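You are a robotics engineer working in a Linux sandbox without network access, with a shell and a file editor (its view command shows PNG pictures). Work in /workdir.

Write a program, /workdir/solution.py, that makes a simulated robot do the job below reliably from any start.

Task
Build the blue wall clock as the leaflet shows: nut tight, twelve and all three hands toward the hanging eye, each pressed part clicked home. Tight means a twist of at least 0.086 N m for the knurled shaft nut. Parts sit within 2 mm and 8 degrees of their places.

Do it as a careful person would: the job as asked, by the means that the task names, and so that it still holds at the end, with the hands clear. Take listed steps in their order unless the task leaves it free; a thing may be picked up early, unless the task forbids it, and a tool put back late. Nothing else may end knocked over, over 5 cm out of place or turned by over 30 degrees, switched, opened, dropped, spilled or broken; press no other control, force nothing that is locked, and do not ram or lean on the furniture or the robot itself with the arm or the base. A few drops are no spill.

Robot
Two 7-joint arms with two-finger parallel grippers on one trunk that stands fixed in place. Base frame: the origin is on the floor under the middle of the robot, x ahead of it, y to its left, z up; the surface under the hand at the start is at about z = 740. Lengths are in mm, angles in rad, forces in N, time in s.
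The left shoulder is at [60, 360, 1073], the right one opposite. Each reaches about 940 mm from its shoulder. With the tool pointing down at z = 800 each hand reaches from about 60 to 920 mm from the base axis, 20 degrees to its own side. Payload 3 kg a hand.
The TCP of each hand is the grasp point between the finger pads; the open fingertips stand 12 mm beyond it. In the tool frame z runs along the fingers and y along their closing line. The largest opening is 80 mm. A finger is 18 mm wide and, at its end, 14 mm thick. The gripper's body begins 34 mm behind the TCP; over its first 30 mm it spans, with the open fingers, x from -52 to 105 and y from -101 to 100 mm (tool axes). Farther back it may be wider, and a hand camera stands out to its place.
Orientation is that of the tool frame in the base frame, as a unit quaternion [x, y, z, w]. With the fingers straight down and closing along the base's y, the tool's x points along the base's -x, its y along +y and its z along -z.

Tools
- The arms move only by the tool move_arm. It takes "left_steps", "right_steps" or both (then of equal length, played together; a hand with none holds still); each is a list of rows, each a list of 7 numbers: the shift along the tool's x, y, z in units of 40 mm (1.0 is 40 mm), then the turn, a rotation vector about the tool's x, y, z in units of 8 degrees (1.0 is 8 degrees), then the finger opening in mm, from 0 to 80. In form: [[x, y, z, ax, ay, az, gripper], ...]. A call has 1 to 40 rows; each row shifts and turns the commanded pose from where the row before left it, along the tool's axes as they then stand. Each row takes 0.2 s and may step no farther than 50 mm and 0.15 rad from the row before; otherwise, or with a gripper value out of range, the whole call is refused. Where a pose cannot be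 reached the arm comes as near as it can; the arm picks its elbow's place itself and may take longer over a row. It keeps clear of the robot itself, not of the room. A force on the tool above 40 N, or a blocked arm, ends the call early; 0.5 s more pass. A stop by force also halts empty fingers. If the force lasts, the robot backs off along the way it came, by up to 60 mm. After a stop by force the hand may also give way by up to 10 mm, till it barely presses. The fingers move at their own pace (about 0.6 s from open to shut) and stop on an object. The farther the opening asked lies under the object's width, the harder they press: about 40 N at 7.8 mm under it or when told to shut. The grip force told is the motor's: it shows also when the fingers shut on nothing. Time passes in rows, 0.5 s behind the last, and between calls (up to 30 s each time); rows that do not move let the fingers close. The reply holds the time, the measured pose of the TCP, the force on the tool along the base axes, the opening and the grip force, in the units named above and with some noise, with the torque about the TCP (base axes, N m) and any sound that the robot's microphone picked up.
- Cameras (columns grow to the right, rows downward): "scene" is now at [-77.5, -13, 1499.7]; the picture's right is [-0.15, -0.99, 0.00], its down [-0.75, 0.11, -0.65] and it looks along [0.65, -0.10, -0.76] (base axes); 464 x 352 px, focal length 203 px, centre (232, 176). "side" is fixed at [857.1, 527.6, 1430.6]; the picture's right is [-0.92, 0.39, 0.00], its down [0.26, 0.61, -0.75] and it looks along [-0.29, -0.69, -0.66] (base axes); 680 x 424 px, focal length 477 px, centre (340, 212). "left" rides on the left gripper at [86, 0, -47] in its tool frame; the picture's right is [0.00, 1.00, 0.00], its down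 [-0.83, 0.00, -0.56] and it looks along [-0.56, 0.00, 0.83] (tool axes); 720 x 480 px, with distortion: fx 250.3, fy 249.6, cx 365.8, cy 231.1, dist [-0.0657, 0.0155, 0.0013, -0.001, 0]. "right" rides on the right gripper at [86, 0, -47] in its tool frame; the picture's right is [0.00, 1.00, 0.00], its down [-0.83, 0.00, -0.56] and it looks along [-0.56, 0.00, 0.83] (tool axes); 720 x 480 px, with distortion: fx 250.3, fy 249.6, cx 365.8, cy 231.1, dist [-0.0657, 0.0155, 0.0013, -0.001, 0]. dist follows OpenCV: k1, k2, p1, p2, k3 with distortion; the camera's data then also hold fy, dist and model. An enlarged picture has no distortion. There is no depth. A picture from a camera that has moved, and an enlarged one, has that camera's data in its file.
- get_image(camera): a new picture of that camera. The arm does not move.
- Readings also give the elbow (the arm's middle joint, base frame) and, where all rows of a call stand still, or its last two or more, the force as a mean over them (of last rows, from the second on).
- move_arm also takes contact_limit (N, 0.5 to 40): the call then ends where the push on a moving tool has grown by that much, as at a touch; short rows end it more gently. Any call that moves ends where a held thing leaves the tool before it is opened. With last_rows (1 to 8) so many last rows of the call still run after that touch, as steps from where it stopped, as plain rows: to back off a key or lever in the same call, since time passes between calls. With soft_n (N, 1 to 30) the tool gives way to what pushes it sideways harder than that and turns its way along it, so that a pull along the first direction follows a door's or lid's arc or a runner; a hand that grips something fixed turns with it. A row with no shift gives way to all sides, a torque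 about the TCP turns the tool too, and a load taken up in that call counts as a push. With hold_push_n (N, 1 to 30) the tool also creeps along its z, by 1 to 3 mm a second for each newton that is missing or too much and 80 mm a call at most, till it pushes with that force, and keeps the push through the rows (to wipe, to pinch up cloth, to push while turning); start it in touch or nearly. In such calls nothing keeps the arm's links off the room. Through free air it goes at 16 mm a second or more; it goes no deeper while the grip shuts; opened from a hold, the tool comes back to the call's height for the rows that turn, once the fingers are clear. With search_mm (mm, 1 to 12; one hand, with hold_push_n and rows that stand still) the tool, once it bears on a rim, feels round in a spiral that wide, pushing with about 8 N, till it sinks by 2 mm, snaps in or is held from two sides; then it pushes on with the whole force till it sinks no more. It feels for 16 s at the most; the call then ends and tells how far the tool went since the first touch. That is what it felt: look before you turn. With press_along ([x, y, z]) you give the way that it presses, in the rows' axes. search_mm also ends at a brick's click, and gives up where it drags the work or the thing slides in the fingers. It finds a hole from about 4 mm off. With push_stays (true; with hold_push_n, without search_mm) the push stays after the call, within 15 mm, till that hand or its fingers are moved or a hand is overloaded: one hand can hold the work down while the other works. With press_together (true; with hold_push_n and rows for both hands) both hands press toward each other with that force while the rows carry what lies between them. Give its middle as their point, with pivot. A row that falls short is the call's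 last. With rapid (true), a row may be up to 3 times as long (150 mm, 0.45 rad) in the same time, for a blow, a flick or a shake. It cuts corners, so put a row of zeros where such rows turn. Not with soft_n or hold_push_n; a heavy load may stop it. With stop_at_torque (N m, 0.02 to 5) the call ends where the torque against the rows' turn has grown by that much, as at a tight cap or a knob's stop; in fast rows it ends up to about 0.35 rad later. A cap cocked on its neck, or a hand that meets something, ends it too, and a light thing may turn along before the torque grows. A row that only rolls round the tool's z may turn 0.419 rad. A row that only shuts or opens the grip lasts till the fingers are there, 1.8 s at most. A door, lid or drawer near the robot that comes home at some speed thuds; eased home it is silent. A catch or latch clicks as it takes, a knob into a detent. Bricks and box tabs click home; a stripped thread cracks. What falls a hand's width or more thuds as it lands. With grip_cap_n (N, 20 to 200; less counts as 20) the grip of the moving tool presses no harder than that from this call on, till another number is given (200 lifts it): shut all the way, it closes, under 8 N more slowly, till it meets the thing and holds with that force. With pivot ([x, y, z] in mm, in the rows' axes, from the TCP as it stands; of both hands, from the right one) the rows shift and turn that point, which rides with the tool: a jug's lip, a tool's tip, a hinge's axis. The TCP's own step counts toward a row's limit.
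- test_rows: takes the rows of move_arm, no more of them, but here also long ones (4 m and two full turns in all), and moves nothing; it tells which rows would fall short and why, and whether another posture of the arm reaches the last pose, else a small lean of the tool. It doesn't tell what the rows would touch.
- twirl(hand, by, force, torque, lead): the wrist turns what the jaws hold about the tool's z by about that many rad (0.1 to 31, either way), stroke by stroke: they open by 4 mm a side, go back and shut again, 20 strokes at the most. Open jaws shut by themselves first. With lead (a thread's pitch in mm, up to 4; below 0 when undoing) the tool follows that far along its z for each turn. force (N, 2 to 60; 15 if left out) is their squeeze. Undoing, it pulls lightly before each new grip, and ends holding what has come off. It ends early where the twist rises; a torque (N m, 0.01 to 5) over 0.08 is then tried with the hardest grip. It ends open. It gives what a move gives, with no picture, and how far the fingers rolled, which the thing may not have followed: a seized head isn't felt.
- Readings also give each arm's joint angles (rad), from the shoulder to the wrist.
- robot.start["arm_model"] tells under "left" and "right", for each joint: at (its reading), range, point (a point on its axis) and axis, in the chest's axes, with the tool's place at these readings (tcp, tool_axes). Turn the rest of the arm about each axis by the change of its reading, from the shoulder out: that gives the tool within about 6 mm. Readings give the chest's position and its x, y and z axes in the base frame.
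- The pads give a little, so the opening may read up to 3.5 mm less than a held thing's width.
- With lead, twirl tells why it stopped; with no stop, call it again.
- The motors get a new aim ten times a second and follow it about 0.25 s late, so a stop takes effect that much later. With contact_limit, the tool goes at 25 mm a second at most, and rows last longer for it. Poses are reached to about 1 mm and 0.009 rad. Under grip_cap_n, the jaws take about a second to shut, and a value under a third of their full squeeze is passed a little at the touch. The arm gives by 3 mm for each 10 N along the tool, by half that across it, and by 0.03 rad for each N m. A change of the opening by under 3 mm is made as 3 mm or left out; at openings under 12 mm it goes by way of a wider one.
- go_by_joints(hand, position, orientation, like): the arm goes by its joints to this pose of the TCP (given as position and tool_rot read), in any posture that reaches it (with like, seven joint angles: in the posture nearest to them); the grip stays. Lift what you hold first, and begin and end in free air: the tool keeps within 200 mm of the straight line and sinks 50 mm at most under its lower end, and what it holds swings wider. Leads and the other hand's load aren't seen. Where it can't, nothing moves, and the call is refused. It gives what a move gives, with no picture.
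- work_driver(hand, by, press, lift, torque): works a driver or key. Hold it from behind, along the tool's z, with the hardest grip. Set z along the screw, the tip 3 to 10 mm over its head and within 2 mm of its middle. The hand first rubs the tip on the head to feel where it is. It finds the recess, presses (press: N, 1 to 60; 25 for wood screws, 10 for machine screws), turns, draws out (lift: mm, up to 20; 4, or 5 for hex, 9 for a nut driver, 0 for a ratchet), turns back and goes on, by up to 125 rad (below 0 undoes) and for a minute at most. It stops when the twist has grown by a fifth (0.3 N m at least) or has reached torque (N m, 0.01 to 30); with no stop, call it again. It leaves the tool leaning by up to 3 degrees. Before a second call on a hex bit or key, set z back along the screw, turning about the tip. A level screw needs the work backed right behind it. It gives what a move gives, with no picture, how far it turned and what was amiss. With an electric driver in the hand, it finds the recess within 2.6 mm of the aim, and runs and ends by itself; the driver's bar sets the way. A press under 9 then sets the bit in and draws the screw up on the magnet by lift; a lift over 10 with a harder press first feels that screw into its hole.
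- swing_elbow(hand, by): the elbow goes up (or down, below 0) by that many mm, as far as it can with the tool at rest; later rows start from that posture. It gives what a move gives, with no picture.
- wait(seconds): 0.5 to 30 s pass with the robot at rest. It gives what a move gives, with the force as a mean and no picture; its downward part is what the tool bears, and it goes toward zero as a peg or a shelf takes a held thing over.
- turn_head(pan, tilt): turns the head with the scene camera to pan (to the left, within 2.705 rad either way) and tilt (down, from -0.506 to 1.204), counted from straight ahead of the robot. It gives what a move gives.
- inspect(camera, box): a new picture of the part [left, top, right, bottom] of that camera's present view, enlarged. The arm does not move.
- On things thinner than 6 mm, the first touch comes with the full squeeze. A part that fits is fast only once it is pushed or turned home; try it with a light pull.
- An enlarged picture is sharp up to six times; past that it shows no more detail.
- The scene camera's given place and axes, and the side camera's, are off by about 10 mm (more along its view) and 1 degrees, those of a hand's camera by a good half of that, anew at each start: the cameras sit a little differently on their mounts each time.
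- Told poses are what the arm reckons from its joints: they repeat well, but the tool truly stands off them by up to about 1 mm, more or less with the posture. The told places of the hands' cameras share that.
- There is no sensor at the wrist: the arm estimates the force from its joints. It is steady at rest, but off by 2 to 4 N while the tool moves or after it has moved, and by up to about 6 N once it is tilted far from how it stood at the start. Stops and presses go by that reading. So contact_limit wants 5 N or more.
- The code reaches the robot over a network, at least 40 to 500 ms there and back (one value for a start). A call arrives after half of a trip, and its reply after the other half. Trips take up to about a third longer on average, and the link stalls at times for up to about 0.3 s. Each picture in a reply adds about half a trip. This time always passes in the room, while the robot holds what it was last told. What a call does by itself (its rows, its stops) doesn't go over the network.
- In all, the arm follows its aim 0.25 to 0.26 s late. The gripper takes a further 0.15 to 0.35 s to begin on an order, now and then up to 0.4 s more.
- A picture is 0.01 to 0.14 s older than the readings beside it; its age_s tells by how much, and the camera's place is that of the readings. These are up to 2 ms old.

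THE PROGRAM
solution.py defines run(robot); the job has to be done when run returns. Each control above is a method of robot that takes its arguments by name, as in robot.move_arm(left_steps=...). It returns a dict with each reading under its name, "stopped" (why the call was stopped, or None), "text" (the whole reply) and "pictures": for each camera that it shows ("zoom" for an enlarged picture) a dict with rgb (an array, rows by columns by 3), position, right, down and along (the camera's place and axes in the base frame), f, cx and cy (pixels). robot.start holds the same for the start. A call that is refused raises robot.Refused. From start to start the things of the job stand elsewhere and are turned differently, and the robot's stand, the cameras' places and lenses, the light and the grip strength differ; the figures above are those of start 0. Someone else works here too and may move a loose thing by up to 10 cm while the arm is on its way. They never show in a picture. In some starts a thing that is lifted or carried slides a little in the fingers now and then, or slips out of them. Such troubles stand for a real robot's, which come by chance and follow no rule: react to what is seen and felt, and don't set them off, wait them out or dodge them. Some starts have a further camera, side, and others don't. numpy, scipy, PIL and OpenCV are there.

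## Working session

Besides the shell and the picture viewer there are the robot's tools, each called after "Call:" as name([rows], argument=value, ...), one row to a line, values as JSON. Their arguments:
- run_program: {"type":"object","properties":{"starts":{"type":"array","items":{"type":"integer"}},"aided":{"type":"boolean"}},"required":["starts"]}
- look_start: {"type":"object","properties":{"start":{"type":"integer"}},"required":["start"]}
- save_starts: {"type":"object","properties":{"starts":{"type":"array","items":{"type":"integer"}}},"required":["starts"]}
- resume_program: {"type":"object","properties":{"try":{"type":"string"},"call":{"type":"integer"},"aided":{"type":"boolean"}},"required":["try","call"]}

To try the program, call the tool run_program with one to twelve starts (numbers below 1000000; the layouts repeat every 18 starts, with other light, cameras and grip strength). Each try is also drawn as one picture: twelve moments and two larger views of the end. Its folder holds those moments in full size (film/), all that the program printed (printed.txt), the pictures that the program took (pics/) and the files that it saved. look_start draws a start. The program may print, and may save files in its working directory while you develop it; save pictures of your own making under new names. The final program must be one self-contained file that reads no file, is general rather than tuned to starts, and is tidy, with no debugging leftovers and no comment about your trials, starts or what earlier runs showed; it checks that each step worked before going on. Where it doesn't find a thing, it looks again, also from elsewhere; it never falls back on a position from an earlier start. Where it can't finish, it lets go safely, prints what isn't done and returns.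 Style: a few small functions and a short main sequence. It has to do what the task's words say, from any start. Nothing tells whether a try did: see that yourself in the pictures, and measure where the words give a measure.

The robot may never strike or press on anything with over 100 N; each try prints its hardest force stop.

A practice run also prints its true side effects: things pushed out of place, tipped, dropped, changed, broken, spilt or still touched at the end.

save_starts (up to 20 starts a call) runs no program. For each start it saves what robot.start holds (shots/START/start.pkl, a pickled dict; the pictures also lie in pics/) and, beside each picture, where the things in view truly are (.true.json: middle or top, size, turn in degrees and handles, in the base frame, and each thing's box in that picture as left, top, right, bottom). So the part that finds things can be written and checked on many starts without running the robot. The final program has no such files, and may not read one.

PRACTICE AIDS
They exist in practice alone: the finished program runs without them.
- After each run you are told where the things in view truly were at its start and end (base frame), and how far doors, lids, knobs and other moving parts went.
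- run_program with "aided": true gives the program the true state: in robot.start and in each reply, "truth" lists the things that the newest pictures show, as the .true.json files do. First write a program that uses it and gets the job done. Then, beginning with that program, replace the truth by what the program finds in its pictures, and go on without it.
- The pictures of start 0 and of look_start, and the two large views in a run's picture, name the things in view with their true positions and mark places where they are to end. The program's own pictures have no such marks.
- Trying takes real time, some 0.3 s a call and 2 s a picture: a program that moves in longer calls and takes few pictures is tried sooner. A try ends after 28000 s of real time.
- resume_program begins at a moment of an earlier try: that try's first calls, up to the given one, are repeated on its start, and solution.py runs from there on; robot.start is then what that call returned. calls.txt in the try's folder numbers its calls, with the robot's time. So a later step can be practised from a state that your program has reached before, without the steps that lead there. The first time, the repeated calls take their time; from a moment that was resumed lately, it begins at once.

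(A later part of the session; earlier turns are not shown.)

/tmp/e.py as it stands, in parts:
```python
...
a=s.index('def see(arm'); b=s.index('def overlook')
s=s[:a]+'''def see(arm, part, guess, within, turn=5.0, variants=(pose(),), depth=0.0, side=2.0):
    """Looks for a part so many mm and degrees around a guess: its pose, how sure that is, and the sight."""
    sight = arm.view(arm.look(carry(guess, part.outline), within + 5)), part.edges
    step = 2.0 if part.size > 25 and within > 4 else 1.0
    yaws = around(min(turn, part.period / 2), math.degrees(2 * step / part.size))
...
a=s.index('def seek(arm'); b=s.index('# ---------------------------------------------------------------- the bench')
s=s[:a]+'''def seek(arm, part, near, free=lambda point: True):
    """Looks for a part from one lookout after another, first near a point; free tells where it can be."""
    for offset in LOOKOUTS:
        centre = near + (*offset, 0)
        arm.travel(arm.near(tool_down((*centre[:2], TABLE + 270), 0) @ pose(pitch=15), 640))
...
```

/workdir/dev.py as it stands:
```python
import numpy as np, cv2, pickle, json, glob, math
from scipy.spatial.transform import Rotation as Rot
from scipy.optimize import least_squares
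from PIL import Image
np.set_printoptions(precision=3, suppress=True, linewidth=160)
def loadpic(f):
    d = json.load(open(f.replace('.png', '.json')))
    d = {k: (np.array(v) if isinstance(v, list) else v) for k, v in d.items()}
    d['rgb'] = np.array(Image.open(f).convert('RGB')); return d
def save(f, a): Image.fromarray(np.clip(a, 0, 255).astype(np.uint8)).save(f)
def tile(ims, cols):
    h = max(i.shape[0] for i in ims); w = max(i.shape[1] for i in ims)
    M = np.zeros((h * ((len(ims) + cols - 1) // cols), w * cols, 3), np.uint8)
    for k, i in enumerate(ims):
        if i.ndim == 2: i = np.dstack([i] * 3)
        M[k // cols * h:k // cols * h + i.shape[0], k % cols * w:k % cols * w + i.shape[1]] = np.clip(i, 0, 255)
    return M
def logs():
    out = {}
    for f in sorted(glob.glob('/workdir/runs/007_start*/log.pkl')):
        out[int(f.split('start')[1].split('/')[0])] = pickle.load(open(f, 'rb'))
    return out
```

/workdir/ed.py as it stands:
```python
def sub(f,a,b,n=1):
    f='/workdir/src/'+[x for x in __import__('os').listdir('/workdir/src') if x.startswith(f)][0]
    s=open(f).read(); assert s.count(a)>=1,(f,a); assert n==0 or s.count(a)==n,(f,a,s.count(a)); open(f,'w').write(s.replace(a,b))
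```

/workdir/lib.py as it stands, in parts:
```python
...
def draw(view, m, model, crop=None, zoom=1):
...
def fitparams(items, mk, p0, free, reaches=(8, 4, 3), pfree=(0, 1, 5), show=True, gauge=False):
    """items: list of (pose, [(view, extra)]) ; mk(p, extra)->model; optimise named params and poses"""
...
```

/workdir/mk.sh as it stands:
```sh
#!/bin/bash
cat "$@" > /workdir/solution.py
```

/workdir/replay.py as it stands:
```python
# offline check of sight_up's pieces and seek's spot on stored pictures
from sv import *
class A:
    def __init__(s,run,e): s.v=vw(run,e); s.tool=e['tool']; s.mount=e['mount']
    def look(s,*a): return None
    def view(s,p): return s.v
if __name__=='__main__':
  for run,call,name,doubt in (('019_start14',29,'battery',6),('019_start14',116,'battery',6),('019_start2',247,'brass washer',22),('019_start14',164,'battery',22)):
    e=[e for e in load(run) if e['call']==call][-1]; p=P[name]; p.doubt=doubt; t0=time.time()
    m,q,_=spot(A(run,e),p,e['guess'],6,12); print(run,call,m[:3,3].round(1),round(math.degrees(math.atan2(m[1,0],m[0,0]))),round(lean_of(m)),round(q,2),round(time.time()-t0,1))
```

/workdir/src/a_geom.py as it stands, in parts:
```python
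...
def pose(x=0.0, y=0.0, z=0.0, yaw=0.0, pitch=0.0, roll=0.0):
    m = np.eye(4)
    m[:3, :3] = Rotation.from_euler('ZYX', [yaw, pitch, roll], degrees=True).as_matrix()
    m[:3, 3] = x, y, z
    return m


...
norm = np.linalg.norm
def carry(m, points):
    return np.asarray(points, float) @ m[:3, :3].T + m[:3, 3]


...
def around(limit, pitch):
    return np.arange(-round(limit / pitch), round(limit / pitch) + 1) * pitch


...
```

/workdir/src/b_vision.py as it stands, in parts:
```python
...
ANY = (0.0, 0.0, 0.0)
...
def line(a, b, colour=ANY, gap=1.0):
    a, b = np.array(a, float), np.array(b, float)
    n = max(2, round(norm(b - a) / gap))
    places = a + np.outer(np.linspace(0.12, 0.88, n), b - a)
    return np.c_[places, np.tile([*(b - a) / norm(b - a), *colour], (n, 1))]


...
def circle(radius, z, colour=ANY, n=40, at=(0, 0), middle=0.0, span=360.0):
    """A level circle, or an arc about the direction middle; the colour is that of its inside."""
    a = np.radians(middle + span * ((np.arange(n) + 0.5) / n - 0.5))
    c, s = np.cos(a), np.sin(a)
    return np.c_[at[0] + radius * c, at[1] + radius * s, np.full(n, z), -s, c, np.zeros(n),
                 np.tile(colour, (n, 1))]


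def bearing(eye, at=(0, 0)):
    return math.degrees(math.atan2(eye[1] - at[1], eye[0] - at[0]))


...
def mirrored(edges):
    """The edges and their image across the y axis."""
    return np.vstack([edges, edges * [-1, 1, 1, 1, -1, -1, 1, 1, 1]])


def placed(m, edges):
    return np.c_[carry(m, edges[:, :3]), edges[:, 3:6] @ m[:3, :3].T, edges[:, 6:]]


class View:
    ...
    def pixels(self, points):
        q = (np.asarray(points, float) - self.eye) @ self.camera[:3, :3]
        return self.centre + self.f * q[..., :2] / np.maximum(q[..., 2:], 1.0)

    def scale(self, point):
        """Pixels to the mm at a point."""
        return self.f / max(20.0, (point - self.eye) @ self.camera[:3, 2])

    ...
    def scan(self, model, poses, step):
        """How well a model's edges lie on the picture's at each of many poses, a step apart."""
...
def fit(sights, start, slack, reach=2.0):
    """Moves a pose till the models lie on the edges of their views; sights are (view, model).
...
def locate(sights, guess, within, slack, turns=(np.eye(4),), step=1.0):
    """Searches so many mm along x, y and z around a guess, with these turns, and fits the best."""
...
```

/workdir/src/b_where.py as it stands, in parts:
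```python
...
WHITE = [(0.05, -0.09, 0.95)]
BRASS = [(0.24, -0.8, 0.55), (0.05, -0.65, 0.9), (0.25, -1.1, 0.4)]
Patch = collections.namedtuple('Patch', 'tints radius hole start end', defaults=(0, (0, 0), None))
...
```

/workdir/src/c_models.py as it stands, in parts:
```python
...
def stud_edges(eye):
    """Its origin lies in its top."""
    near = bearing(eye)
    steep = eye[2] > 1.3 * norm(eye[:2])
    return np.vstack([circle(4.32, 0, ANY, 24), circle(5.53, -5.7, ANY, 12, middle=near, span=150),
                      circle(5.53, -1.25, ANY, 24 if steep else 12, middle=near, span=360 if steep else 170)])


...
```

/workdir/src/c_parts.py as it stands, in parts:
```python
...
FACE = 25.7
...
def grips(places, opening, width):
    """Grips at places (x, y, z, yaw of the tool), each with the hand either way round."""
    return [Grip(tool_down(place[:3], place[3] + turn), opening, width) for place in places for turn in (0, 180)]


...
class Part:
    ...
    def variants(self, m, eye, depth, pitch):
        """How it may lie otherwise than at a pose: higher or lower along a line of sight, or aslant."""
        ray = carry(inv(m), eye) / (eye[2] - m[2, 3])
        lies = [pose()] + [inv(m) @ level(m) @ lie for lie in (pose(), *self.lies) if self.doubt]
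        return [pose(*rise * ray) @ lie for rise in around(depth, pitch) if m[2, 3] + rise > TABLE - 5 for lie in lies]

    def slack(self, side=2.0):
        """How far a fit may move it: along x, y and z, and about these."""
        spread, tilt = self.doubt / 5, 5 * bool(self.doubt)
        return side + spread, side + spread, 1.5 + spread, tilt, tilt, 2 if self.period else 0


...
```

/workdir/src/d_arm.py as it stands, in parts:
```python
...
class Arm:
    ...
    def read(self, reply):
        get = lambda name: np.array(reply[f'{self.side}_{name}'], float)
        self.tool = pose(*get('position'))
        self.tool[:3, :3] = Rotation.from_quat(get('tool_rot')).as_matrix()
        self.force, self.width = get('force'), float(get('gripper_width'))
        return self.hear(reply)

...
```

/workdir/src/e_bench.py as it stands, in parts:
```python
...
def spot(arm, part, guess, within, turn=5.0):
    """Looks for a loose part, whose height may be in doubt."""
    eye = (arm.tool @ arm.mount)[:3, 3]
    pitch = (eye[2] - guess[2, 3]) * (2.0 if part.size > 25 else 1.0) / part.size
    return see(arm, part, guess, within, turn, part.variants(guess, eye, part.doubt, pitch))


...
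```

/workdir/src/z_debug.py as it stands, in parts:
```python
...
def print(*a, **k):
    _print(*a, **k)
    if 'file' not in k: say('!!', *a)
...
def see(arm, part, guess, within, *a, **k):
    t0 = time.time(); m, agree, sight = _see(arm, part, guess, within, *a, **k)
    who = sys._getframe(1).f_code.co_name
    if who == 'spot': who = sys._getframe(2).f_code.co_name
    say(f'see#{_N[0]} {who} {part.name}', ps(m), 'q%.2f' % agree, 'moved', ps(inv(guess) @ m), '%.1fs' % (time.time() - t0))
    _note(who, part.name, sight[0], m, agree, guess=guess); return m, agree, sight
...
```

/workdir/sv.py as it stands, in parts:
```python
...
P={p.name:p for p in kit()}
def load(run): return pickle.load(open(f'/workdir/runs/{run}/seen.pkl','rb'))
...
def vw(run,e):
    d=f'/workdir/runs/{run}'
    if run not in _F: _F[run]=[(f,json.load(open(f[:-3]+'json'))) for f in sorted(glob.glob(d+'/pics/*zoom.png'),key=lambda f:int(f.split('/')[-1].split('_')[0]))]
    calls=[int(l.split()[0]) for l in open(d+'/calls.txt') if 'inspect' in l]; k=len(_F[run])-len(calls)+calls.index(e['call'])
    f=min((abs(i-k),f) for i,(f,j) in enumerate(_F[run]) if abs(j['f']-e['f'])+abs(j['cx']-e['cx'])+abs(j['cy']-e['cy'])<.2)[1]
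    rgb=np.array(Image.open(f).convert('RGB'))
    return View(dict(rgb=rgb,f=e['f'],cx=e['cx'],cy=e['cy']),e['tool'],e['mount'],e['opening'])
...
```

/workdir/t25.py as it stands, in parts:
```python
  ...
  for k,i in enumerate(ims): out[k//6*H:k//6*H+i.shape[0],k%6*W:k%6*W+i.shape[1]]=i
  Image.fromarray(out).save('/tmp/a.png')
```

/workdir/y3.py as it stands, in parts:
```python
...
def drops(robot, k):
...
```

```bash
cd /workdir && cat sv.py lib.py | head -70; ./mk.sh src/[a-f]_*.py; cat > t27.py <<'E'
from sv import *
import pickle
ims=[]
for k in (1,3,7,8,9):
    run=f'019_start{k}'; S=load(run)
    for r in pickle.load(open(f'runs/{run}/drops.pkl','rb')):
        t=r['truth']
        if 'stud' in r['name'] and t['tilt']>20:
            for c in r['calls'][2:4]:
                e=[e for e in S if e['call']==c][-1]; v=vw(run,e)
                uv=v.pixels(np.array(t['centre'])); s=v.scale(np.array(t['centre']))*16
                im=cv2.warpAffine(v.rgb,np.array([[80/s,0,80-uv[0]*80/s],[0,80/s,80-uv[1]*80/s]]),(160,160)).clip(0,255).astype(np.uint8).copy()
                cv2.putText(im,f"{k}#{c} {t['tilt']}",(2,12),0,.4,(255,255,0),1); ims.append(im)
while len(ims)%8: ims.append(ims[0]*0)
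Image.fromarray(np.vstack([np.hstack(ims[i:i+8]) for i in range(0,len(ims),8)])).save('/tmp/a.png')
E
python3 t27.py
```

```text
from mock2 import *
import collections
P={p.name:p for p in kit()}
def load(run): return pickle.load(open(f'/workdir/runs/{run}/seen.pkl','rb'))
_F={}
def vw(run,e):
    d=f'/workdir/runs/{run}'
    if run not in _F: _F[run]=[(f,json.load(open(f[:-3]+'json'))) for f in sorted(glob.glob(d+'/pics/*zoom.png'),key=lambda f:int(f.split('/')[-1].split('_')[0]))]
    calls=[int(l.split()[0]) for l in open(d+'/calls.txt') if 'inspect' in l]; k=len(_F[run])-len(calls)+calls.index(e['call'])
    f=min((abs(i-k),f) for i,(f,j) in enumerate(_F[run]) if abs(j['f']-e['f'])+abs(j['cx']-e['cx'])+abs(j['cy']-e['cy'])<.2)[1]
    rgb=np.array(Image.open(f).convert('RGB'))
    return View(dict(rgb=rgb,f=e['f'],cx=e['cx'],cy=e['cy']),e['tool'],e['mount'],e['opening'])
def err(T,e,m=None):
    m=e['m'] if m is None else m; p=P[e['name']]; t=min(true_poses(T,p),key=lambda t:norm((t-m)[:2,3]))
    return norm((t-m)[:2,3]), abs(wrap(math.degrees(math.atan2(m[1,0],m[0,0]))-yaw_of(t),p.period or 1e-3))
if __name__=='__main__':
    R=collections.defaultdict(lambda:([],[]))
    for d in sorted(glob.glob(f'runs/{sys.argv[1]}_start*')):
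        run=d.split('/')[1]; s=int(run.split('start')[1]); T=things(s%18)
        for e in load(run):
            if e['kind']=='seek':
                dd,a=err(T,e); R[e['name'].split()[0]][int(dd>8 or a>8)].append(f"{s}#{e['call']}:{e['agree']:.2f}({dd:.0f},{a:.0f})")
    for n,(g,b) in R.items(): print(n,'GOOD',*g); print('     BAD',*b)
from dev import *
for _f in sorted(glob.glob('/workdir/src/[a-f]_*.py')): exec(open(_f).read())
NOM = pose(86.2, 0, -47.4); NOM[:3, :3] = Rot.from_euler('zxy', [90, 0, -34.27], degrees=True).as_matrix()
def toolof(e):
    c = e['pic']; m = np.eye(4); m[:3, :3] = Rot.from_matrix(np.c_[c['right'], c['down'], c['along']]).as_matrix() @ NOM[:3, :3].T
    m[:3, 3] = e['rep'][e['arm'] + '_position']; return m
def draw(view, m, model, crop=None, zoom=1):
    im = np.clip(view.rgb, 0, 255).astype(np.uint8).copy()
    E = placed(m, model(carry(inv(m), view.eye)))
    off, st, uv, n = view.edge_offsets(E, 3)
    x0 = y0 = 0
    if crop is not None:
        x0, y0 = np.maximum(uv.min(0) - crop, 0).astype(int); x1, y1 = (uv.max(0) + crop).astype(int); im = im[y0:y1, x0:x1]
    if im.size == 0: return np.zeros((10, 10, 3), np.uint8)
    if zoom > 20: zoom = zoom / max(im.shape[:2])
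    im = cv2.resize(im, None, fx=zoom, fy=zoom, interpolation=cv2.INTER_CUBIC)
    for p, o, s in zip(uv, off, st):
        q = (p - [x0, y0] + .5) * zoom - .5
        cv2.circle(im, tuple(np.round(q * 8).astype(int)), 8, (0, 255, 0) if s > .3 and abs(o) < 1.5 else (255, 0, 255), -1, cv2.LINE_AA, 3)
    return im
def fitparams(items, mk, p0, free, reaches=(8, 4, 3), pfree=(0, 1, 5), show=True, gauge=False):
    """items: list of (pose, [(view, extra)]) ; mk(p, extra)->model; optimise named params and poses"""
    p = dict(p0); poses = [m.copy() for m, _ in items]; k = len(pfree)
    def unpack(x):
        q = dict(p); q.update(zip(free, x)); ms = []
        for i, m in enumerate(poses):
            d = np.zeros(6); d[list(pfree)] = x[len(free) + k * i:len(free) + k * i + k]
            mm = m.copy(); mm[:3, 3] += d[:3]; mm[:3, :3] = Rot.from_rotvec(np.radians(d[3:])).as_matrix() @ m[:3, :3]; ms.append(mm)
        return q, ms
    for reach in reaches:
        obs = []
        for i, (m, (_, vs)) in enumerate(zip(poses, items)):
            for v, ex in vs:
                eye = carry(inv(m), v.eye); off, st, uv, n = v.edge_offsets(placed(m, mk(p, ex)(eye)), reach)
                obs.append((i, v, ex, eye, uv + off[:, None] * n, n, np.sqrt(st)))
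        def f(x):
            q, ms = unpack(x)
            return np.concatenate([((v.pixels(carry(ms[i], mk(q, ex)(eye)[:, :3])) - t) * n).sum(1) * w for i, v, ex, eye, t, n, w in obs] + [.3 * (x - x0)] + ([300 * np.mean([np.r_[m[:3, 3], np.degrees(Rot.from_matrix(m[:3, :3]).as_rotvec())] for m in ms], 0)] if gauge else []))
        x0 = np.r_[[p[a] for a in free], np.zeros(k * len(poses))]
        x = x0.copy(); nfix = len(x0) + (6 if gauge else 0)
        for sc in (reach / 2, reach / 4, reach / 8):
            e = f(x); w = 1 / np.sqrt(1 + (e / sc) ** 2); w[-nfix:] = 1
            r = least_squares(lambda y: f(y) * w, x, max_nfev=3); x = r.x
        p, poses = unpack(r.x)
    if show: print({a: round(float(p[a]), 2) for a in free}, 'med', np.median(np.abs(r.fun)).round(2))
    return p, poses
def views(tag):
```

View /tmp/a.png

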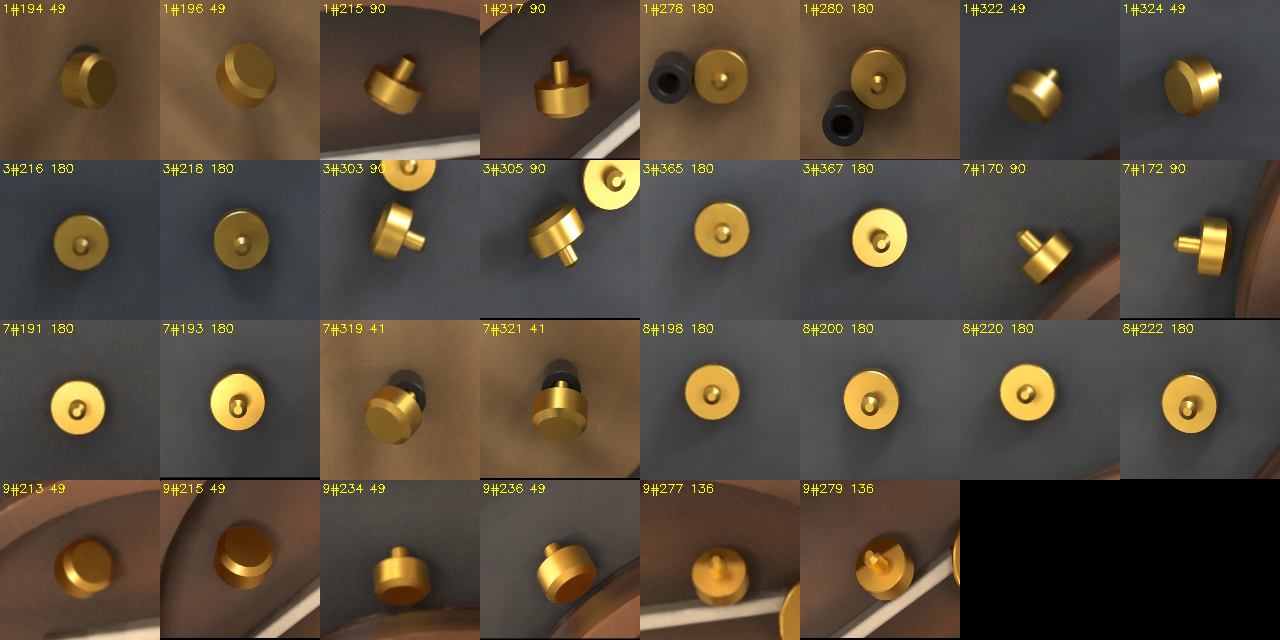

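```bash
cd /workdir && cp -r src src_020
cat ed.py; sed -n 1,60p mock2.py; python3 - <<'E'
from ed import sub
sub('c_m','''def stud_edges(eye):
    """Its origin lies in its top."""
    near = bearing(eye)
    steep = eye[2] > 1.3 * norm(eye[:2])
    return np.vstack([circle(4.32, 0, ANY, 24), circle(5.53, -5.7, ANY, 12, middle=near, span=150),
                      circle(5.53, -1.25, ANY, 24 if steep else 12, middle=near, span=360 if steep else 170)])
''','''def stud_edges(eye):
    """Its origin lies in the middle of its head."""
    radii, heights = (1.0, 1.7, 1.7, 5.53, 5.53, 4.32), (-8.15, -7.45, -2.86, -2.85, 1.6, 2.85)
    edges = [circle(r, z, ANY, round(5 * r)) for r, z in zip(radii[1:], heights[1:])]
    for r, bottom, top in ((1.7, -7.45, -2.85), (5.53, -2.85, 1.6)):
        if norm(eye[:2]) > 0.3 * abs(eye[2]):
            edges.append(placed(pose(yaw=bearing(eye) + 90), mirrored(line((r, 0, bottom), (r, 0, top)))))
    edges = np.vstack(edges)
    rays = edges[:, None, :3] + np.outer(np.arange(0.5, 12, 0.5), eye / norm(eye))
    hidden = norm(rays[..., :2], axis=-1) < np.interp(rays[..., 2], heights, radii, 0, 0) - 0.05
    return edges[~hidden.any(1)]
''')
sub('c_p','''        *(Part(f'stud at {hour}', stud_edges, [Patch(BRASS + WHITE, 5)], 27, 0, grips([(0, -4.5, 6.3, 90)], 22, 8.9),
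               pose(yaw=-30 * hour) @ pose(0, 51.05, FACE + 5.7), hover=8, rim=3.3, push=((0, -4.5, 0), 0), period=0)
''','''        *(Part(f'stud at {hour}', stud_edges, [Patch(BRASS + WHITE, 5)], 24.15, 2.85, grips([(0, -4.5, 9.15, 90)], 22, 8.9),
               pose(yaw=-30 * hour) @ pose(0, 51.05, FACE + 2.85), hover=8, rim=3.3, push=((0, -4.5, 2.85), 0), period=0,
               lies=[pose(yaw=way, pitch=lean) for lean in (49, 90, 135) for way in range(0, 360, 20)] + [pose(pitch=180)])
''')
sub('c_p','''tilt, tilt, 2 if self.period else 0''','''tilt, tilt, max(tilt, 2 * bool(self.period))''')
E
./mk.sh src/[a-f]_*.py; cat > t28.py <<'E'
from replay import *
import pickle,lib
ims=[]; p=P['stud at 12']; p.doubt=22; rng=np.random.default_rng(0)
for k in (1,3,7,8,9):
    run=f'019_start{k}'; S=load(run)
    for r in pickle.load(open(f'runs/{run}/drops.pkl','rb')):
        t=r['truth']
        if 'stud' in r['name']:
            o=[]
            for c in r['calls'][2:5]:
                e=[e for e in S if e['call']==c][-1]; a=A(run,e); t0=time.time()
                g=np.array(t['centre'])+[1,1,0]; eye=a.v.eye; g=g+(eye-g)*(760-g[2])/(eye[2]-g[2])
                m,q,_=spot(a,p,pose(*g),6,180)
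                ctr=carry(m,(0,0,-2.65))
                o.append('%d/%d q%.2f dz%.0f'%(math.degrees(math.acos(m[2,2])),math.degrees(math.atan2(m[1,2],m[0,2])),q,ctr[2]-t['centre'][2]))
                ims.append(cv2.resize(lib.draw(a.v,m,p.edges,20,150),(150,150)))
            print(k,r['calls'][2],t['tilt'],' | '.join(o),'%.1fs'%(time.time()-t0))
while len(ims)%9: ims.append(ims[0]*0)
Image.fromarray(np.vstack([np.hstack(ims[i:i+9]) for i in range(0,len(ims),9)])).save('/tmp/a.png')
E
python3 t28.py
```

```text
def sub(f,a,b,n=1):
    f='/workdir/src/'+[x for x in __import__('os').listdir('/workdir/src') if x.startswith(f)][0]
    s=open(f).read(); assert s.count(a)>=1,(f,a); assert n==0 or s.count(a)==n,(f,a,s.count(a)); open(f,'w').write(s.replace(a,b))
"""kinematic dry run with perfect sight"""
import sys, pickle, json, glob, time
from lib import *
NAMES={'case':('wooden clock case',-13.5),'movement':('quartz clock movement',-5),'battery':('clock battery',0),'rubber':('rubber shaft washer',0),'dial':('blue dial pan',0),'brass':('brass shaft washer',0),'nut':('knurled shaft nut',0),'stud':('hour stud',0),'short':('short clock hand',-15),'long':('long clock hand',-23.5),'sweep':('sweep hand',-19),'bezel':('glazed clock bezel',0)}
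def things(s):
    T={}
    for f in glob.glob(f'/workdir/shots/{s}/pics/*.true.json'):
        for t in json.load(open(f))['things']: T[t['name'],tuple(t['centre'])]=t
    return list(T.values())
def true_poses(T,part):
    n,dy=NAMES[part.name.split()[0]]
    return [pose(*t['centre'][:2],t['centre'][2] if part.rolls else TABLE+part.rest,t['yaw'])@pose(y=dy) for t in T if t['name']==n]
if __name__=='__main__':
  import lib
  G=lib.__dict__
  class Robot:
    class Refused(Exception): pass
    def __init__(s,k):
        s.start=pickle.load(open(f'/workdir/shots/{k}/start.pkl','rb')); s.r={a:b for a,b in s.start.items() if a!='pictures'}; s.r.update(text='',stopped=None); s.t=0; s.n=0; s.span=0; s.w=0; s.tw=[0,0]
    def move_arm(s,**kw):
        s.t+=.7; s.n+=1
        for h in('left','right'):
            rows=kw.get(h+'_steps',[]); assert len(rows)<=40
            for row in rows:
                json.dumps(row); assert norm(row[:3])<=1.25 and (norm(row[3:6])*8<=8.59 or not any(row[:5]) and row[5]<3) and 0<=row[6]<=80,row
                q=Rot.from_quat(s.r[h+'_tool_rot']); s.r[h+'_position']=np.array(s.r[h+'_position'])+q.apply(np.array(row[:3])*40)
                s.r[h+'_tool_rot']=(q*Rot.from_rotvec(np.radians(np.array(row[3:6])*8))).as_quat(); s.r[h+'_gripper_width']=row[6] or s.w; s.t+=.2
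                s.span=max(s.span,norm(s.r[h+'_position'][:2]-[60,360 if h=='left' else -360]))
        return dict(s.r,text='heard: snap' if 'search_mm' in kw or 'contact_limit' in kw else '')
  for k in [int(a) for a in sys.argv[1:]] or range(18):
    BB=[None]; bi=G.setdefault('_bi',Bench.__init__); Bench.__init__=lambda s,r:(BB.__setitem__(0,s),bi(s,r))[1]
    T=things(k); R=Robot(k); out=[]; spin=[0]
    def seek(arm,part,near,free):
        part.view=None
        arm.travel(arm.near(tool_down((*near[:2], TABLE + 270), 0) @ pose(pitch=15), 640))
        return [m for m in true_poses(T,part) if free(m[:2,3])][0]
    def see(arm,part,guess,within,turn=5,variants=0,depth=0,side=2):
        assert not(part.name in('case','movement') and BB[0].dial.inside),part.name
        if turn==40: spin[0]+=1; guess=guess@pose(yaw=35 if spin[0]<31 else -10)
        return raised(guess,2-depth if depth else 0),1,(type('V',(),dict(eye=(arm.tool@arm.mount)[:3,3])),None)
    g0=G.setdefault('_grab',G['grab']); d0=G.setdefault('_dn',G['draw_nearer'])
    def grab(b,p,plan): R.w=plan.grip.width; out.append(f'{p.name[:3]}{plan.arm.side[0].upper()}{plan.cost:.0f}'); g0(b,p,plan)
    def dn(b,s): out.append(f'DRAG{s[:2,3].astype(int).tolist()}'); d0(b,s)
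    G.update(clutter=lambda *a:0,seek=seek,see=see,see_in_hand=lambda *a:None,fit=lambda s,m,*a:(m,1),grab=grab,draw_nearer=dn); Arm.calibrate=lambda s:True
    st=G.setdefault('_stay',Arm.stay)
    def stay(self,sec,**kw):
        if 'search_mm' in kw: self.lift(-13 if R.w==16.3 else -3)
        st(self,sec,**kw)
    Arm.stay=stay
    t0=time.time(); G['run'](R); print(k,f'{R.t:.0f}s {R.n} calls span {R.span:.0f} cpu {time.time()-t0:.0f}',' '.join(out))
1 194 49 48/96 q0.88 dz-2 | 48/97 q0.97 dz1 | 49/96 q0.92 dz1 0.8s
1 215 90 88/-34 q0.51 dz0 | 44/-24 q0.43 dz-11 | 46/-38 q0.36 dz-16 0.7s
1 278 180 179/-11 q0.89 dz-2 | 174/-71 q0.78 dz-4 | 173/27 q0.68 dz-4 0.8s
1 322 49 133/-26 q0.47 dz14 | 49/-47 q0.88 dz-0 | 49/-46 q0.89 dz0 0.8s
3 216 180 179/-2 q0.80 dz-2 | 179/-110 q0.91 dz-0 | 178/52 q0.73 dz-3 0.8s
3 236 0 0/123 q0.89 dz-1 | 0/109 q0.92 dz1 | 0/-108 q0.97 dz1 0.8s
3 303 90 94/-113 q0.69 dz9 | 89/-113 q0.82 dz0 | 92/-114 q0.57 dz-6 0.8s
3 365 180 174/-11 q0.46 dz12 | 177/64 q0.77 dz-4 | 178/-169 q0.82 dz-1 0.8s
7 170 90 86/44 q0.79 dz-0 | 88/45 q0.75 dz-2 | 90/44 q0.86 dz0 0.8s
7 191 180 174/8 q0.50 dz5 | 50/-162 q0.47 dz-7 | 177/51 q0.70 dz-4 0.8s
7 253 0 0/-173 q0.94 dz-1 | 0/162 q0.97 dz0 | 0/-161 q0.98 dz0 0.8s
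7 319 41 45/83 q0.56 dz-2 | 137/-42 q0.43 dz1 | 131/75 q0.36 dz-25 0.8s
8 198 180 177/55 q0.61 dz0 | 178/-60 q0.78 dz-3 | 174/34 q0.62 dz-2 0.8s
8 220 180 179/-122 q0.80 dz-4 | 178/-71 q0.75 dz-3 | 177/32 q0.70 dz-3 0.8s
9 213 49 49/135 q0.88 dz1 | 49/134 q0.89 dz1 | 48/134 q0.86 dz1 0.9s
9 234 49 4/19 q0.52 dz8 | 49/-132 q0.41 dz-4 | 136/39 q0.45 dz-1 0.8s
9 277 136 134/6 q0.75 dz-1 | 132/6 q0.57 dz-7 | 47/-100 q0.42 dz-14 0.8s
9 318 0 0/-160 q0.91 dz-0 | 48/-146 q0.42 dz-7 | 0/-129 q0.97 dz0 0.8s
```

View /tmp/a.png

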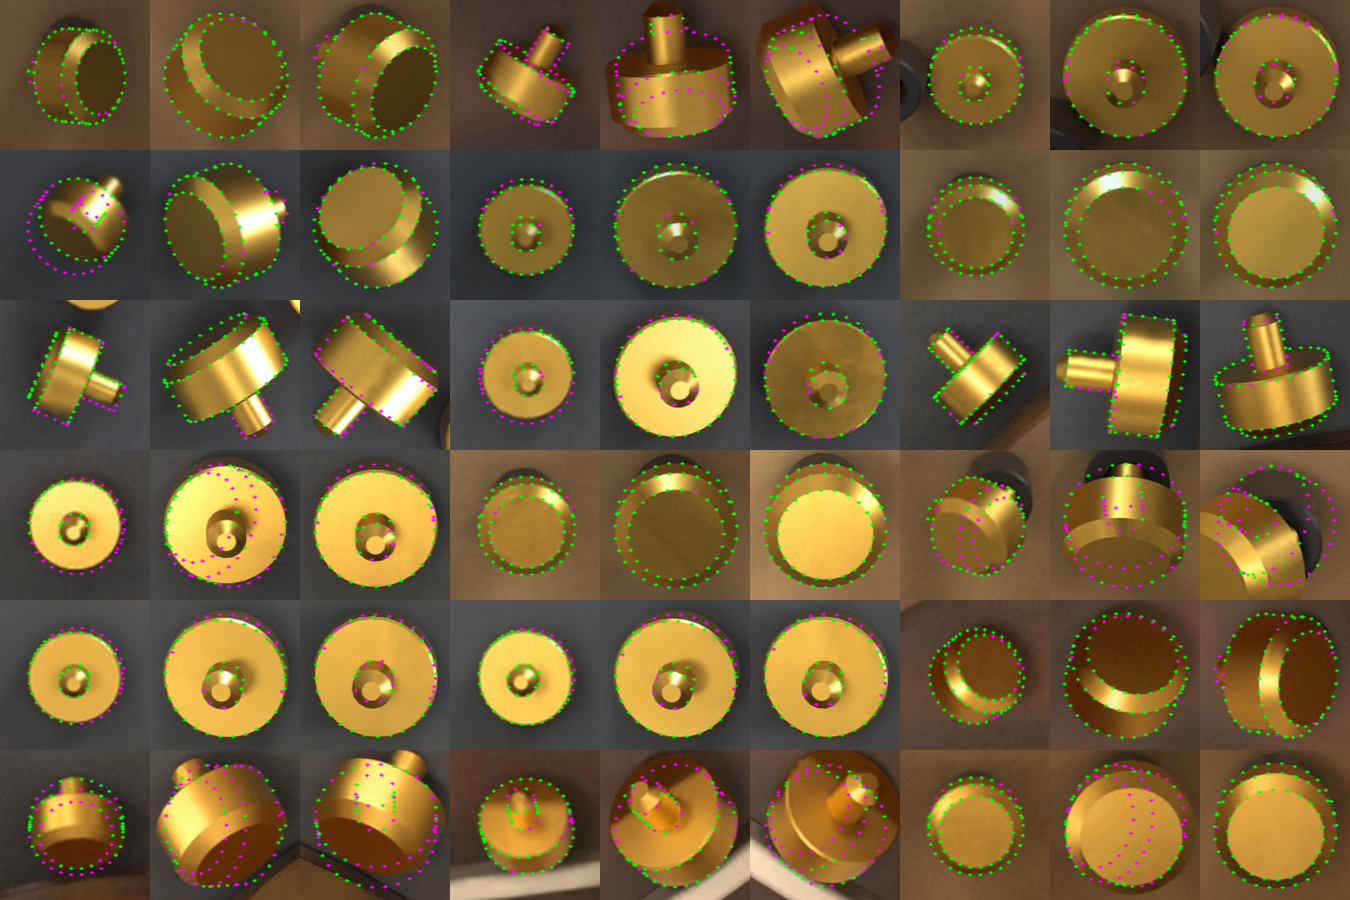

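```bash
cd /workdir && cat > t29.py <<'E'
from replay import *
import pickle,lib
p=P['stud at 12']; p.doubt=22
def mk(q,ex,vis={}):
    def model(eye):
        radii,heights=(q['r0'],q['r1'],q['r1'],q['r2'],q['R'],q['R'],q['rt']),(q['z0'],q['z1'],q['zu']-.01,q['zu'],q['z2'],q['z3'],2.85)
        edges=[circle(r,z,ANY,n) for r,z,n in zip(radii,heights,(8,10,0,0,28,28,24)) if n]
        for r,b,t in((q['r1'],-7,-2.85),(q['R'],-2.5,1.6)):
            edges.append(placed(pose(yaw=bearing(eye)+90),mirrored(line((r,0,b),(r,0,t)))))
        edges=np.vstack(edges)
        if ex not in vis:
            rays=edges[:,None,:3]+np.outer(np.arange(.5,12,.5),eye/norm(eye))
            hid=(norm(rays[...,:2],axis=-1)<np.interp(rays[...,2],heights,radii,0,0)-.05).any(1)
            if norm(eye[:2])<.3*abs(eye[2]): hid[98:]=True
            vis[ex]=~hid
        return edges[vis[ex]]
    return model
items=[]
for k in (1,3,7,8,9):
    run=f'019_start{k}'; S=load(run)
    for r in pickle.load(open(f'runs/{run}/drops.pkl','rb')):
        t=r['truth']
        if 'stud' in r['name']:
            V=[vw(run,[e for e in S if e['call']==c][-1]) for c in r['calls'][2:5]]
            for v in V: v.opening=None
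            g=pose(*np.array(t['centre'])+[1,1,0])
            lies=[pose(yaw=w,pitch=t['tilt'])@pose(z=2.65) for w in range(0,360,10)]
            m,q=locate([(v,p.edges) for v in V],g,(3,3,3),(2,2,2,3,3,3),lies,.6)
            print(k,r['calls'][2],t['tilt'],round(q,2),(carry(m,(0,0,-2.65))-t['centre']).round(1))
            if q>.5: items.append((m,[(v,(k,r['calls'][2],i)) for i,v in enumerate(V)]))
            r['m']=m
p0=dict(r0=.9,z0=-8.15,r1=1.7,z1=-7.1,r2=5.3,zu=-2.85,R=5.53,z2=-2.6,z3=1.6,rt=4.32)
q,poses=lib.fitparams(items,mk,p0,['r0','z0','r1','z1','R','z2','z3','rt'],(6,4,3),pfree=(0,1,2,3,4,5))
ims=[cv2.resize(lib.draw(v,m,mk(q,ex),20,190),(190,190)) for m,(_,vs) in zip(poses,items) for v,ex in vs[1:2]]
while len(ims)%6: ims.append(ims[0]*0)
Image.fromarray(np.vstack([np.hstack(ims[i:i+6]) for i in range(0,len(ims),6)])).save('/tmp/a.png')
E
python3 t29.py
```

```text
1 194 49 0.77 [0.3 0.2 0.2]
1 215 90 0.46 [ 0.6 -0.3 -0.6]
1 278 180 0.63 [-0.4 -0.   1.1]
1 322 49 0.45 [-0.1 -0.3  2.1]
3 216 180 0.64 [-0.   0.2  1.6]
3 236 0 0.74 [ 0.3 -0.3  1.6]
3 303 90 0.55 [ 0.1 -0.2  1.5]
3 365 180 0.57 [-0.2 -0.4 -0.2]
7 170 90 0.55 [ 0.7 -0.4  0.7]
7 191 180 0.42 [-0.  -0.3  1.3]
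7 253 0 0.67 [0.7 0.4 1.4]
7 319 41 0.47 [ 0.9 -0.1  1.2]
8 198 180 0.76 [-0.7 -1.7 -0.1]
8 220 180 0.49 [-0.3 -2.3  0.1]
9 213 49 0.63 [ 0.5 -0.1  0.7]
9 234 49 0.54 [ 0.7 -0.1  1.7]
9 277 136 0.56 [ 0.5 -0.2  1.8]
9 318 0 0.41 [1.2 0.6 1.8]
{'r0': 0.81, 'z0': -8.01, 'r1': 1.73, 'z1': -7.1, 'R': 5.47, 'z2': -2.81, 'z3': 1.63, 'rt': 4.26} med 0.29
```

View /tmp/a.png

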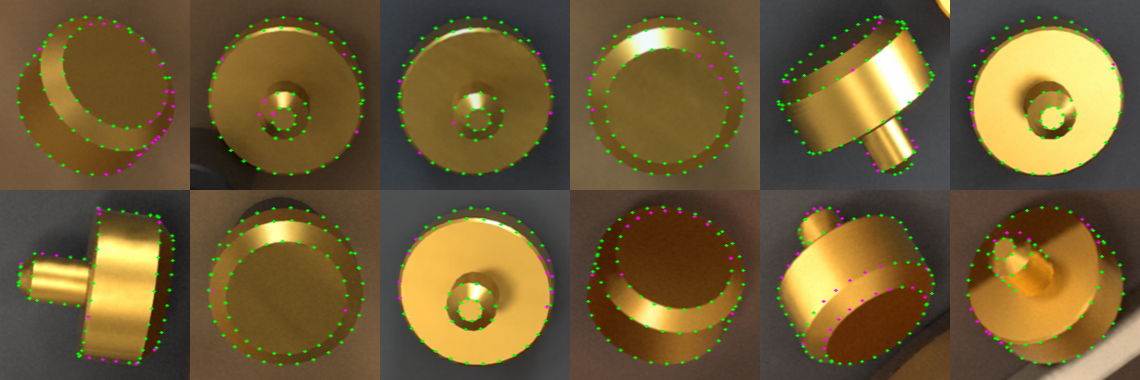

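```bash
cd /workdir && python3 - <<'E'
from ed import sub
sub('c_m','''    radii, heights = (1.0, 1.7, 1.7, 5.53, 5.53, 4.32), (-8.15, -7.45, -2.86, -2.85, 1.6, 2.85)
    edges = [circle(r, z, ANY, round(5 * r)) for r, z in zip(radii[1:], heights[1:])]
    for r, bottom, top in ((1.7, -7.45, -2.85), (5.53, -2.85, 1.6)):
        if norm(eye[:2]) > 0.3 * abs(eye[2]):
            edges.append(placed(pose(yaw=bearing(eye) + 90), mirrored(line((r, 0, bottom), (r, 0, top)))))
    edges = np.vstack(edges)
''','''    radii, heights = (0.8, 1.73, 1.73, 5.5, 5.5, 4.3), (-8.05, -7.1, -2.82, -2.8, 1.62, 2.85)
    edges = np.vstack([circle(r, z, ANY, round(4 + 4 * r)) for r, z in zip(radii, heights)])
    if norm(eye[:2]) > 0.3 * abs(eye[2]):
        flanks = np.vstack([line((radii[k], 0, heights[k]), (radii[k], 0, heights[k + 1])) for k in (1, 3)])
        edges = np.vstack([edges, placed(pose(yaw=bearing(eye) + 90), mirrored(flanks))])
''')
E
./mk.sh src/[a-f]_*.py; cat > t28.py <<'E'
from replay import *
import pickle,lib
G=lib.__dict__
p=P['stud at 12']; p.doubt=22; rng=np.random.default_rng(0); D=[]
for k in (1,3,7,8,9):
    run=f'019_start{k}'; S=load(run)
    for r in pickle.load(open(f'runs/{run}/drops.pkl','rb')):
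        t=r['truth']
        if 'stud' in r['name']:
            As=[A(run,[e for e in S if e['call']==c][-1]) for c in r['calls'][2:5]]
            g=pose(*np.array(t['centre'])+[1,1,0]); lies=[pose(yaw=w,pitch=t['tilt'])@pose(z=2.65) for w in range(0,360,10)]
            m,q=locate([(a.v,p.edges) for a in As],g,(3,3,3),(2,2,2,3,3,3),lies,.6); D.append((k,r,As,m))
def mkloc(nfit,reach,stepmul=1):
  def locate(sights, guess, within, slack, turns=(np.eye(4),), step=1.0):
    step*=stepmul
    shifts = np.array(list(itertools.product(*(around(limit, step) for limit in within))))
    poses = np.repeat([guess @ turn for turn in turns], len(shifts), 0)
    poses[:, :3, 3] += np.tile(shifts, (len(turns), 1))
    tried = []
    for m in poses[np.argsort(-sum(view.scan(model, poses, step) for view, model in sights))[:50*nfit]]:
        if all(norm(m[:3, 3] - t[:3, 3]) > 2.1 * step or norm(m[:3, :3] - t[:3, :3]) > 0.3 for t in tried):
            tried.append(m)
        if len(tried)==nfit: break
    return max((fit(sights, m, slack, reach * step) for m in tried), key=lambda found: found[1])
  return locate
def spot2(a,part,guess,div):
    eye=(a.tool@a.mount)[:3,3]; pitch=(eye[2]-guess[2,3])/part.size/div
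    return see(a,part,guess,6,180,part.variants(guess,eye,part.doubt,pitch))
for nfit,reach,sm,div in ((4,1.5,1,1),(12,1.5,1,1),(4,1.5,.5,2),(12,1.5,.5,2),(12,1,1,2),(4,1.5,.6,1.6)):
    G['locate']=mkloc(nfit,reach,sm); ok=[]; t0=time.time(); rng=np.random.default_rng(0); qs=[];qb=[]
    for k,r,As,M in D:
        for a in As:
            g=M[:3,3]+rng.uniform(-2,2,3); eye=a.v.eye; g=g+(eye-g)*(760-g[2])/(eye[2]-g[2])
            m,q,_=spot2(a,p,pose(*g),div); good=m[:3,2]@M[:3,2]>.96; ok.append(good); (qs if good else qb).append(round(q,2))
    print(nfit,reach,sm,div,sum(ok),len(ok),'good',np.percentile(qs,[0,10,50]),'bad',qb,'%.1fs'%((time.time()-t0)/len(ok)))
E
timeout 580 python3 t28.py
```

```text
(no output)
```

```bash
cd /workdir && sed -i 's/^for nfit,reach,sm,div in .*/for nfit,reach,sm,div in eval(sys.argv[1]):/' t28.py && (timeout 250 python3 -u t28.py "((4,1.5,1,1),(12,1.5,1,1))"; echo rc $?) ; nproc; uptime
```

```text
4 1.5 1 1 43 54 good [0.39  0.508 0.86 ] bad [np.float64(0.37), np.float64(0.53), np.float64(0.42), np.float64(0.46), np.float64(0.53), np.float64(0.46), np.float64(0.49), np.float64(0.53), np.float64(0.45), np.float64(0.61), np.float64(0.34)] 0.5s
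12 1.5 1 1 48 54 good [0.41  0.669 0.87 ] bad [np.float64(0.52), np.float64(0.4), np.float64(0.61), np.float64(0.49), np.float64(0.61), np.float64(0.38)] 0.6s
rc 0
2
 20:21:28 up 10:46,  0 users,  load average: 0.96, 0.92, 0.59
```

```bash
cd /workdir && sed -i "s/append(round(q,2))/append(round(float(q),2))/" t28.py; (timeout 500 python3 -u t28.py "((30,1.5,1,1),(12,1.5,1,2),(30,1.5,1,2))" & timeout 500 python3 -u t28.py "((30,1,1,2),(12,1.5,.7,1.5),(60,1.5,1,1))"; wait)
```

```text
30 1.5 1 1 49 54 good [0.41  0.676 0.88 ] bad [0.52, 0.4, 0.61, 0.49, 0.51] 0.7s
30 1 1 2 48 54 good [0.59  0.668 0.89 ] bad [0.47, 0.46, 0.43, 0.62, 0.43, 0.47] 1.0s
12 1.5 1 2 48 54 good [0.39  0.704 0.86 ] bad [0.52, 0.44, 0.61, 0.49, 0.53, 0.61] 0.9s
12 1.5 0.7 1.5 50 54 good [0.66  0.739 0.88 ] bad [0.48, 0.4, 0.43, 0.39] 1.3s
30 1.5 1 2 50 54 good [0.48  0.746 0.88 ] bad [0.52, 0.44, 0.61, 0.49] 1.1s
60 1.5 1 1 50 54 good [0.4   0.683 0.88 ] bad [0.52, 0.61, 0.49, 0.51] 1.0s
```

```bash
cd /workdir && python3 - <<'E'
s=open('t28.py').read()
s=s.replace("ok.append(good);","ok.append(good); good or (ims.extend(cv2.resize(lib.draw(a.v,x,p.edges,20,190),(190,190)) for x in (m,fit([(a.v,p.edges)],M,p.slack(),1)[0])), print(k,r['calls'][2],As.index(a),round(q,2),'true fit %.2f'%fit([(a.v,p.edges)],M,p.slack(),1)[1]));")
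s=s.replace("qs=[];qb=[]","qs=[];qb=[];ims=[]")
s+='''
while len(ims)%6: ims.append(ims[0]*0)
Image.fromarray(np.vstack([np.hstack(ims[i:i+6]) for i in range(0,len(ims),6)])).save('/tmp/a.png')
'''
open('t28.py','w').write(s)
E
timeout 400 python3 -u t28.py "((16,1.5,1,1.5),)"
```

```text
1 278 0 0.61 true fit 0.70
7 319 1 0.49 true fit 0.92
9 277 0 0.61 true fit 0.42
9 318 2 0.41 true fit 0.97
16 1.5 1 1.5 50 54 good [0.39  0.671 0.875] bad [0.61, 0.49, 0.61, 0.41] 1.0s
```

View /tmp/a.png

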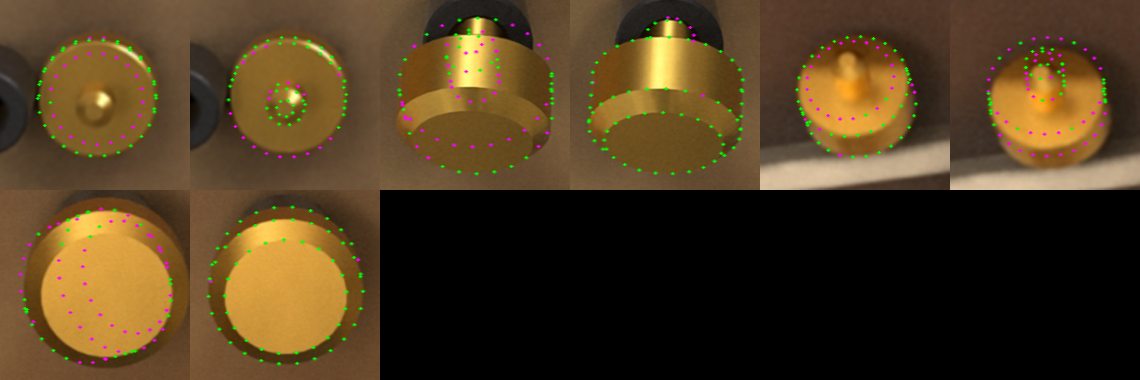

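```bash
cd /workdir && python3 - <<'E'
s=open('t28.py').read()
s=s.replace('''    for m in poses[np.argsort(-sum(view.scan(model, poses, step) for view, model in sights))[:50*nfit]]:
        if all(norm(m[:3, 3] - t[:3, 3]) > 2.1 * step or norm(m[:3, :3] - t[:3, :3]) > 0.3 for t in tried):
            tried.append(m)
        if len(tried)==nfit: break
''','''    sc=sum(view.scan(model, poses, step) for view, model in sights).reshape(len(turns),-1)
    best=poses.reshape(len(turns),-1,4,4)[np.arange(len(turns)),sc.argmax(1)][np.argsort(-sc.max(1))]
    for m in best:
        if all(norm(m[:3, :3] - t[:3, :3]) > 0.3 for t in tried): tried.append(m)
        if len(tried)==nfit: break
''')
open('t28b.py','w').write(s.replace('/tmp/a.png','/tmp/b.png'))
E
(timeout 500 python3 -u t28b.py "((16,1.5,1,1.5),(60,1.5,1,1.5))" > /tmp/o1 & timeout 500 python3 -u t28b.py "((16,1.5,.7,1.5),(60,1,.7,1.5))" > /tmp/o2; wait); cat /tmp/o1 /tmp/o2
```

```text
1 278 0 0.61 true fit 0.70
7 253 2 0.39 true fit 0.98
7 319 1 0.49 true fit 0.92
7 319 2 0.53 true fit 0.94
9 318 2 0.35 true fit 0.97
16 1.5 1 1.5 49 54 good [0.39  0.582 0.83 ] bad [0.61, 0.39, 0.49, 0.53, 0.35] 1.0s
1 278 0 0.61 true fit 0.70
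7 253 2 0.39 true fit 0.98
7 319 2 0.53 true fit 0.94
9 318 2 0.35 true fit 0.97
60 1.5 1 1.5 50 54 good [0.39  0.586 0.835] bad [0.61, 0.39, 0.53, 0.35] 1.6s
1 215 0 0.48 true fit 0.87
1 215 1 0.4 true fit 0.89
1 215 2 0.43 true fit 0.87
3 303 1 0.39 true fit 0.91
3 303 2 0.47 true fit 0.68
16 1.5 0.7 1.5 49 54 good [0.49  0.686 0.87 ] bad [0.48, 0.4, 0.43, 0.39, 0.47] 1.8s
1 215 0 0.54 true fit 0.87
1 215 1 0.44 true fit 0.89
3 303 1 0.46 true fit 0.91
3 303 2 0.46 true fit 0.68
60 1 0.7 1.5 50 54 good [0.4   0.549 0.855] bad [0.54, 0.44, 0.46, 0.46] 2.2s
```

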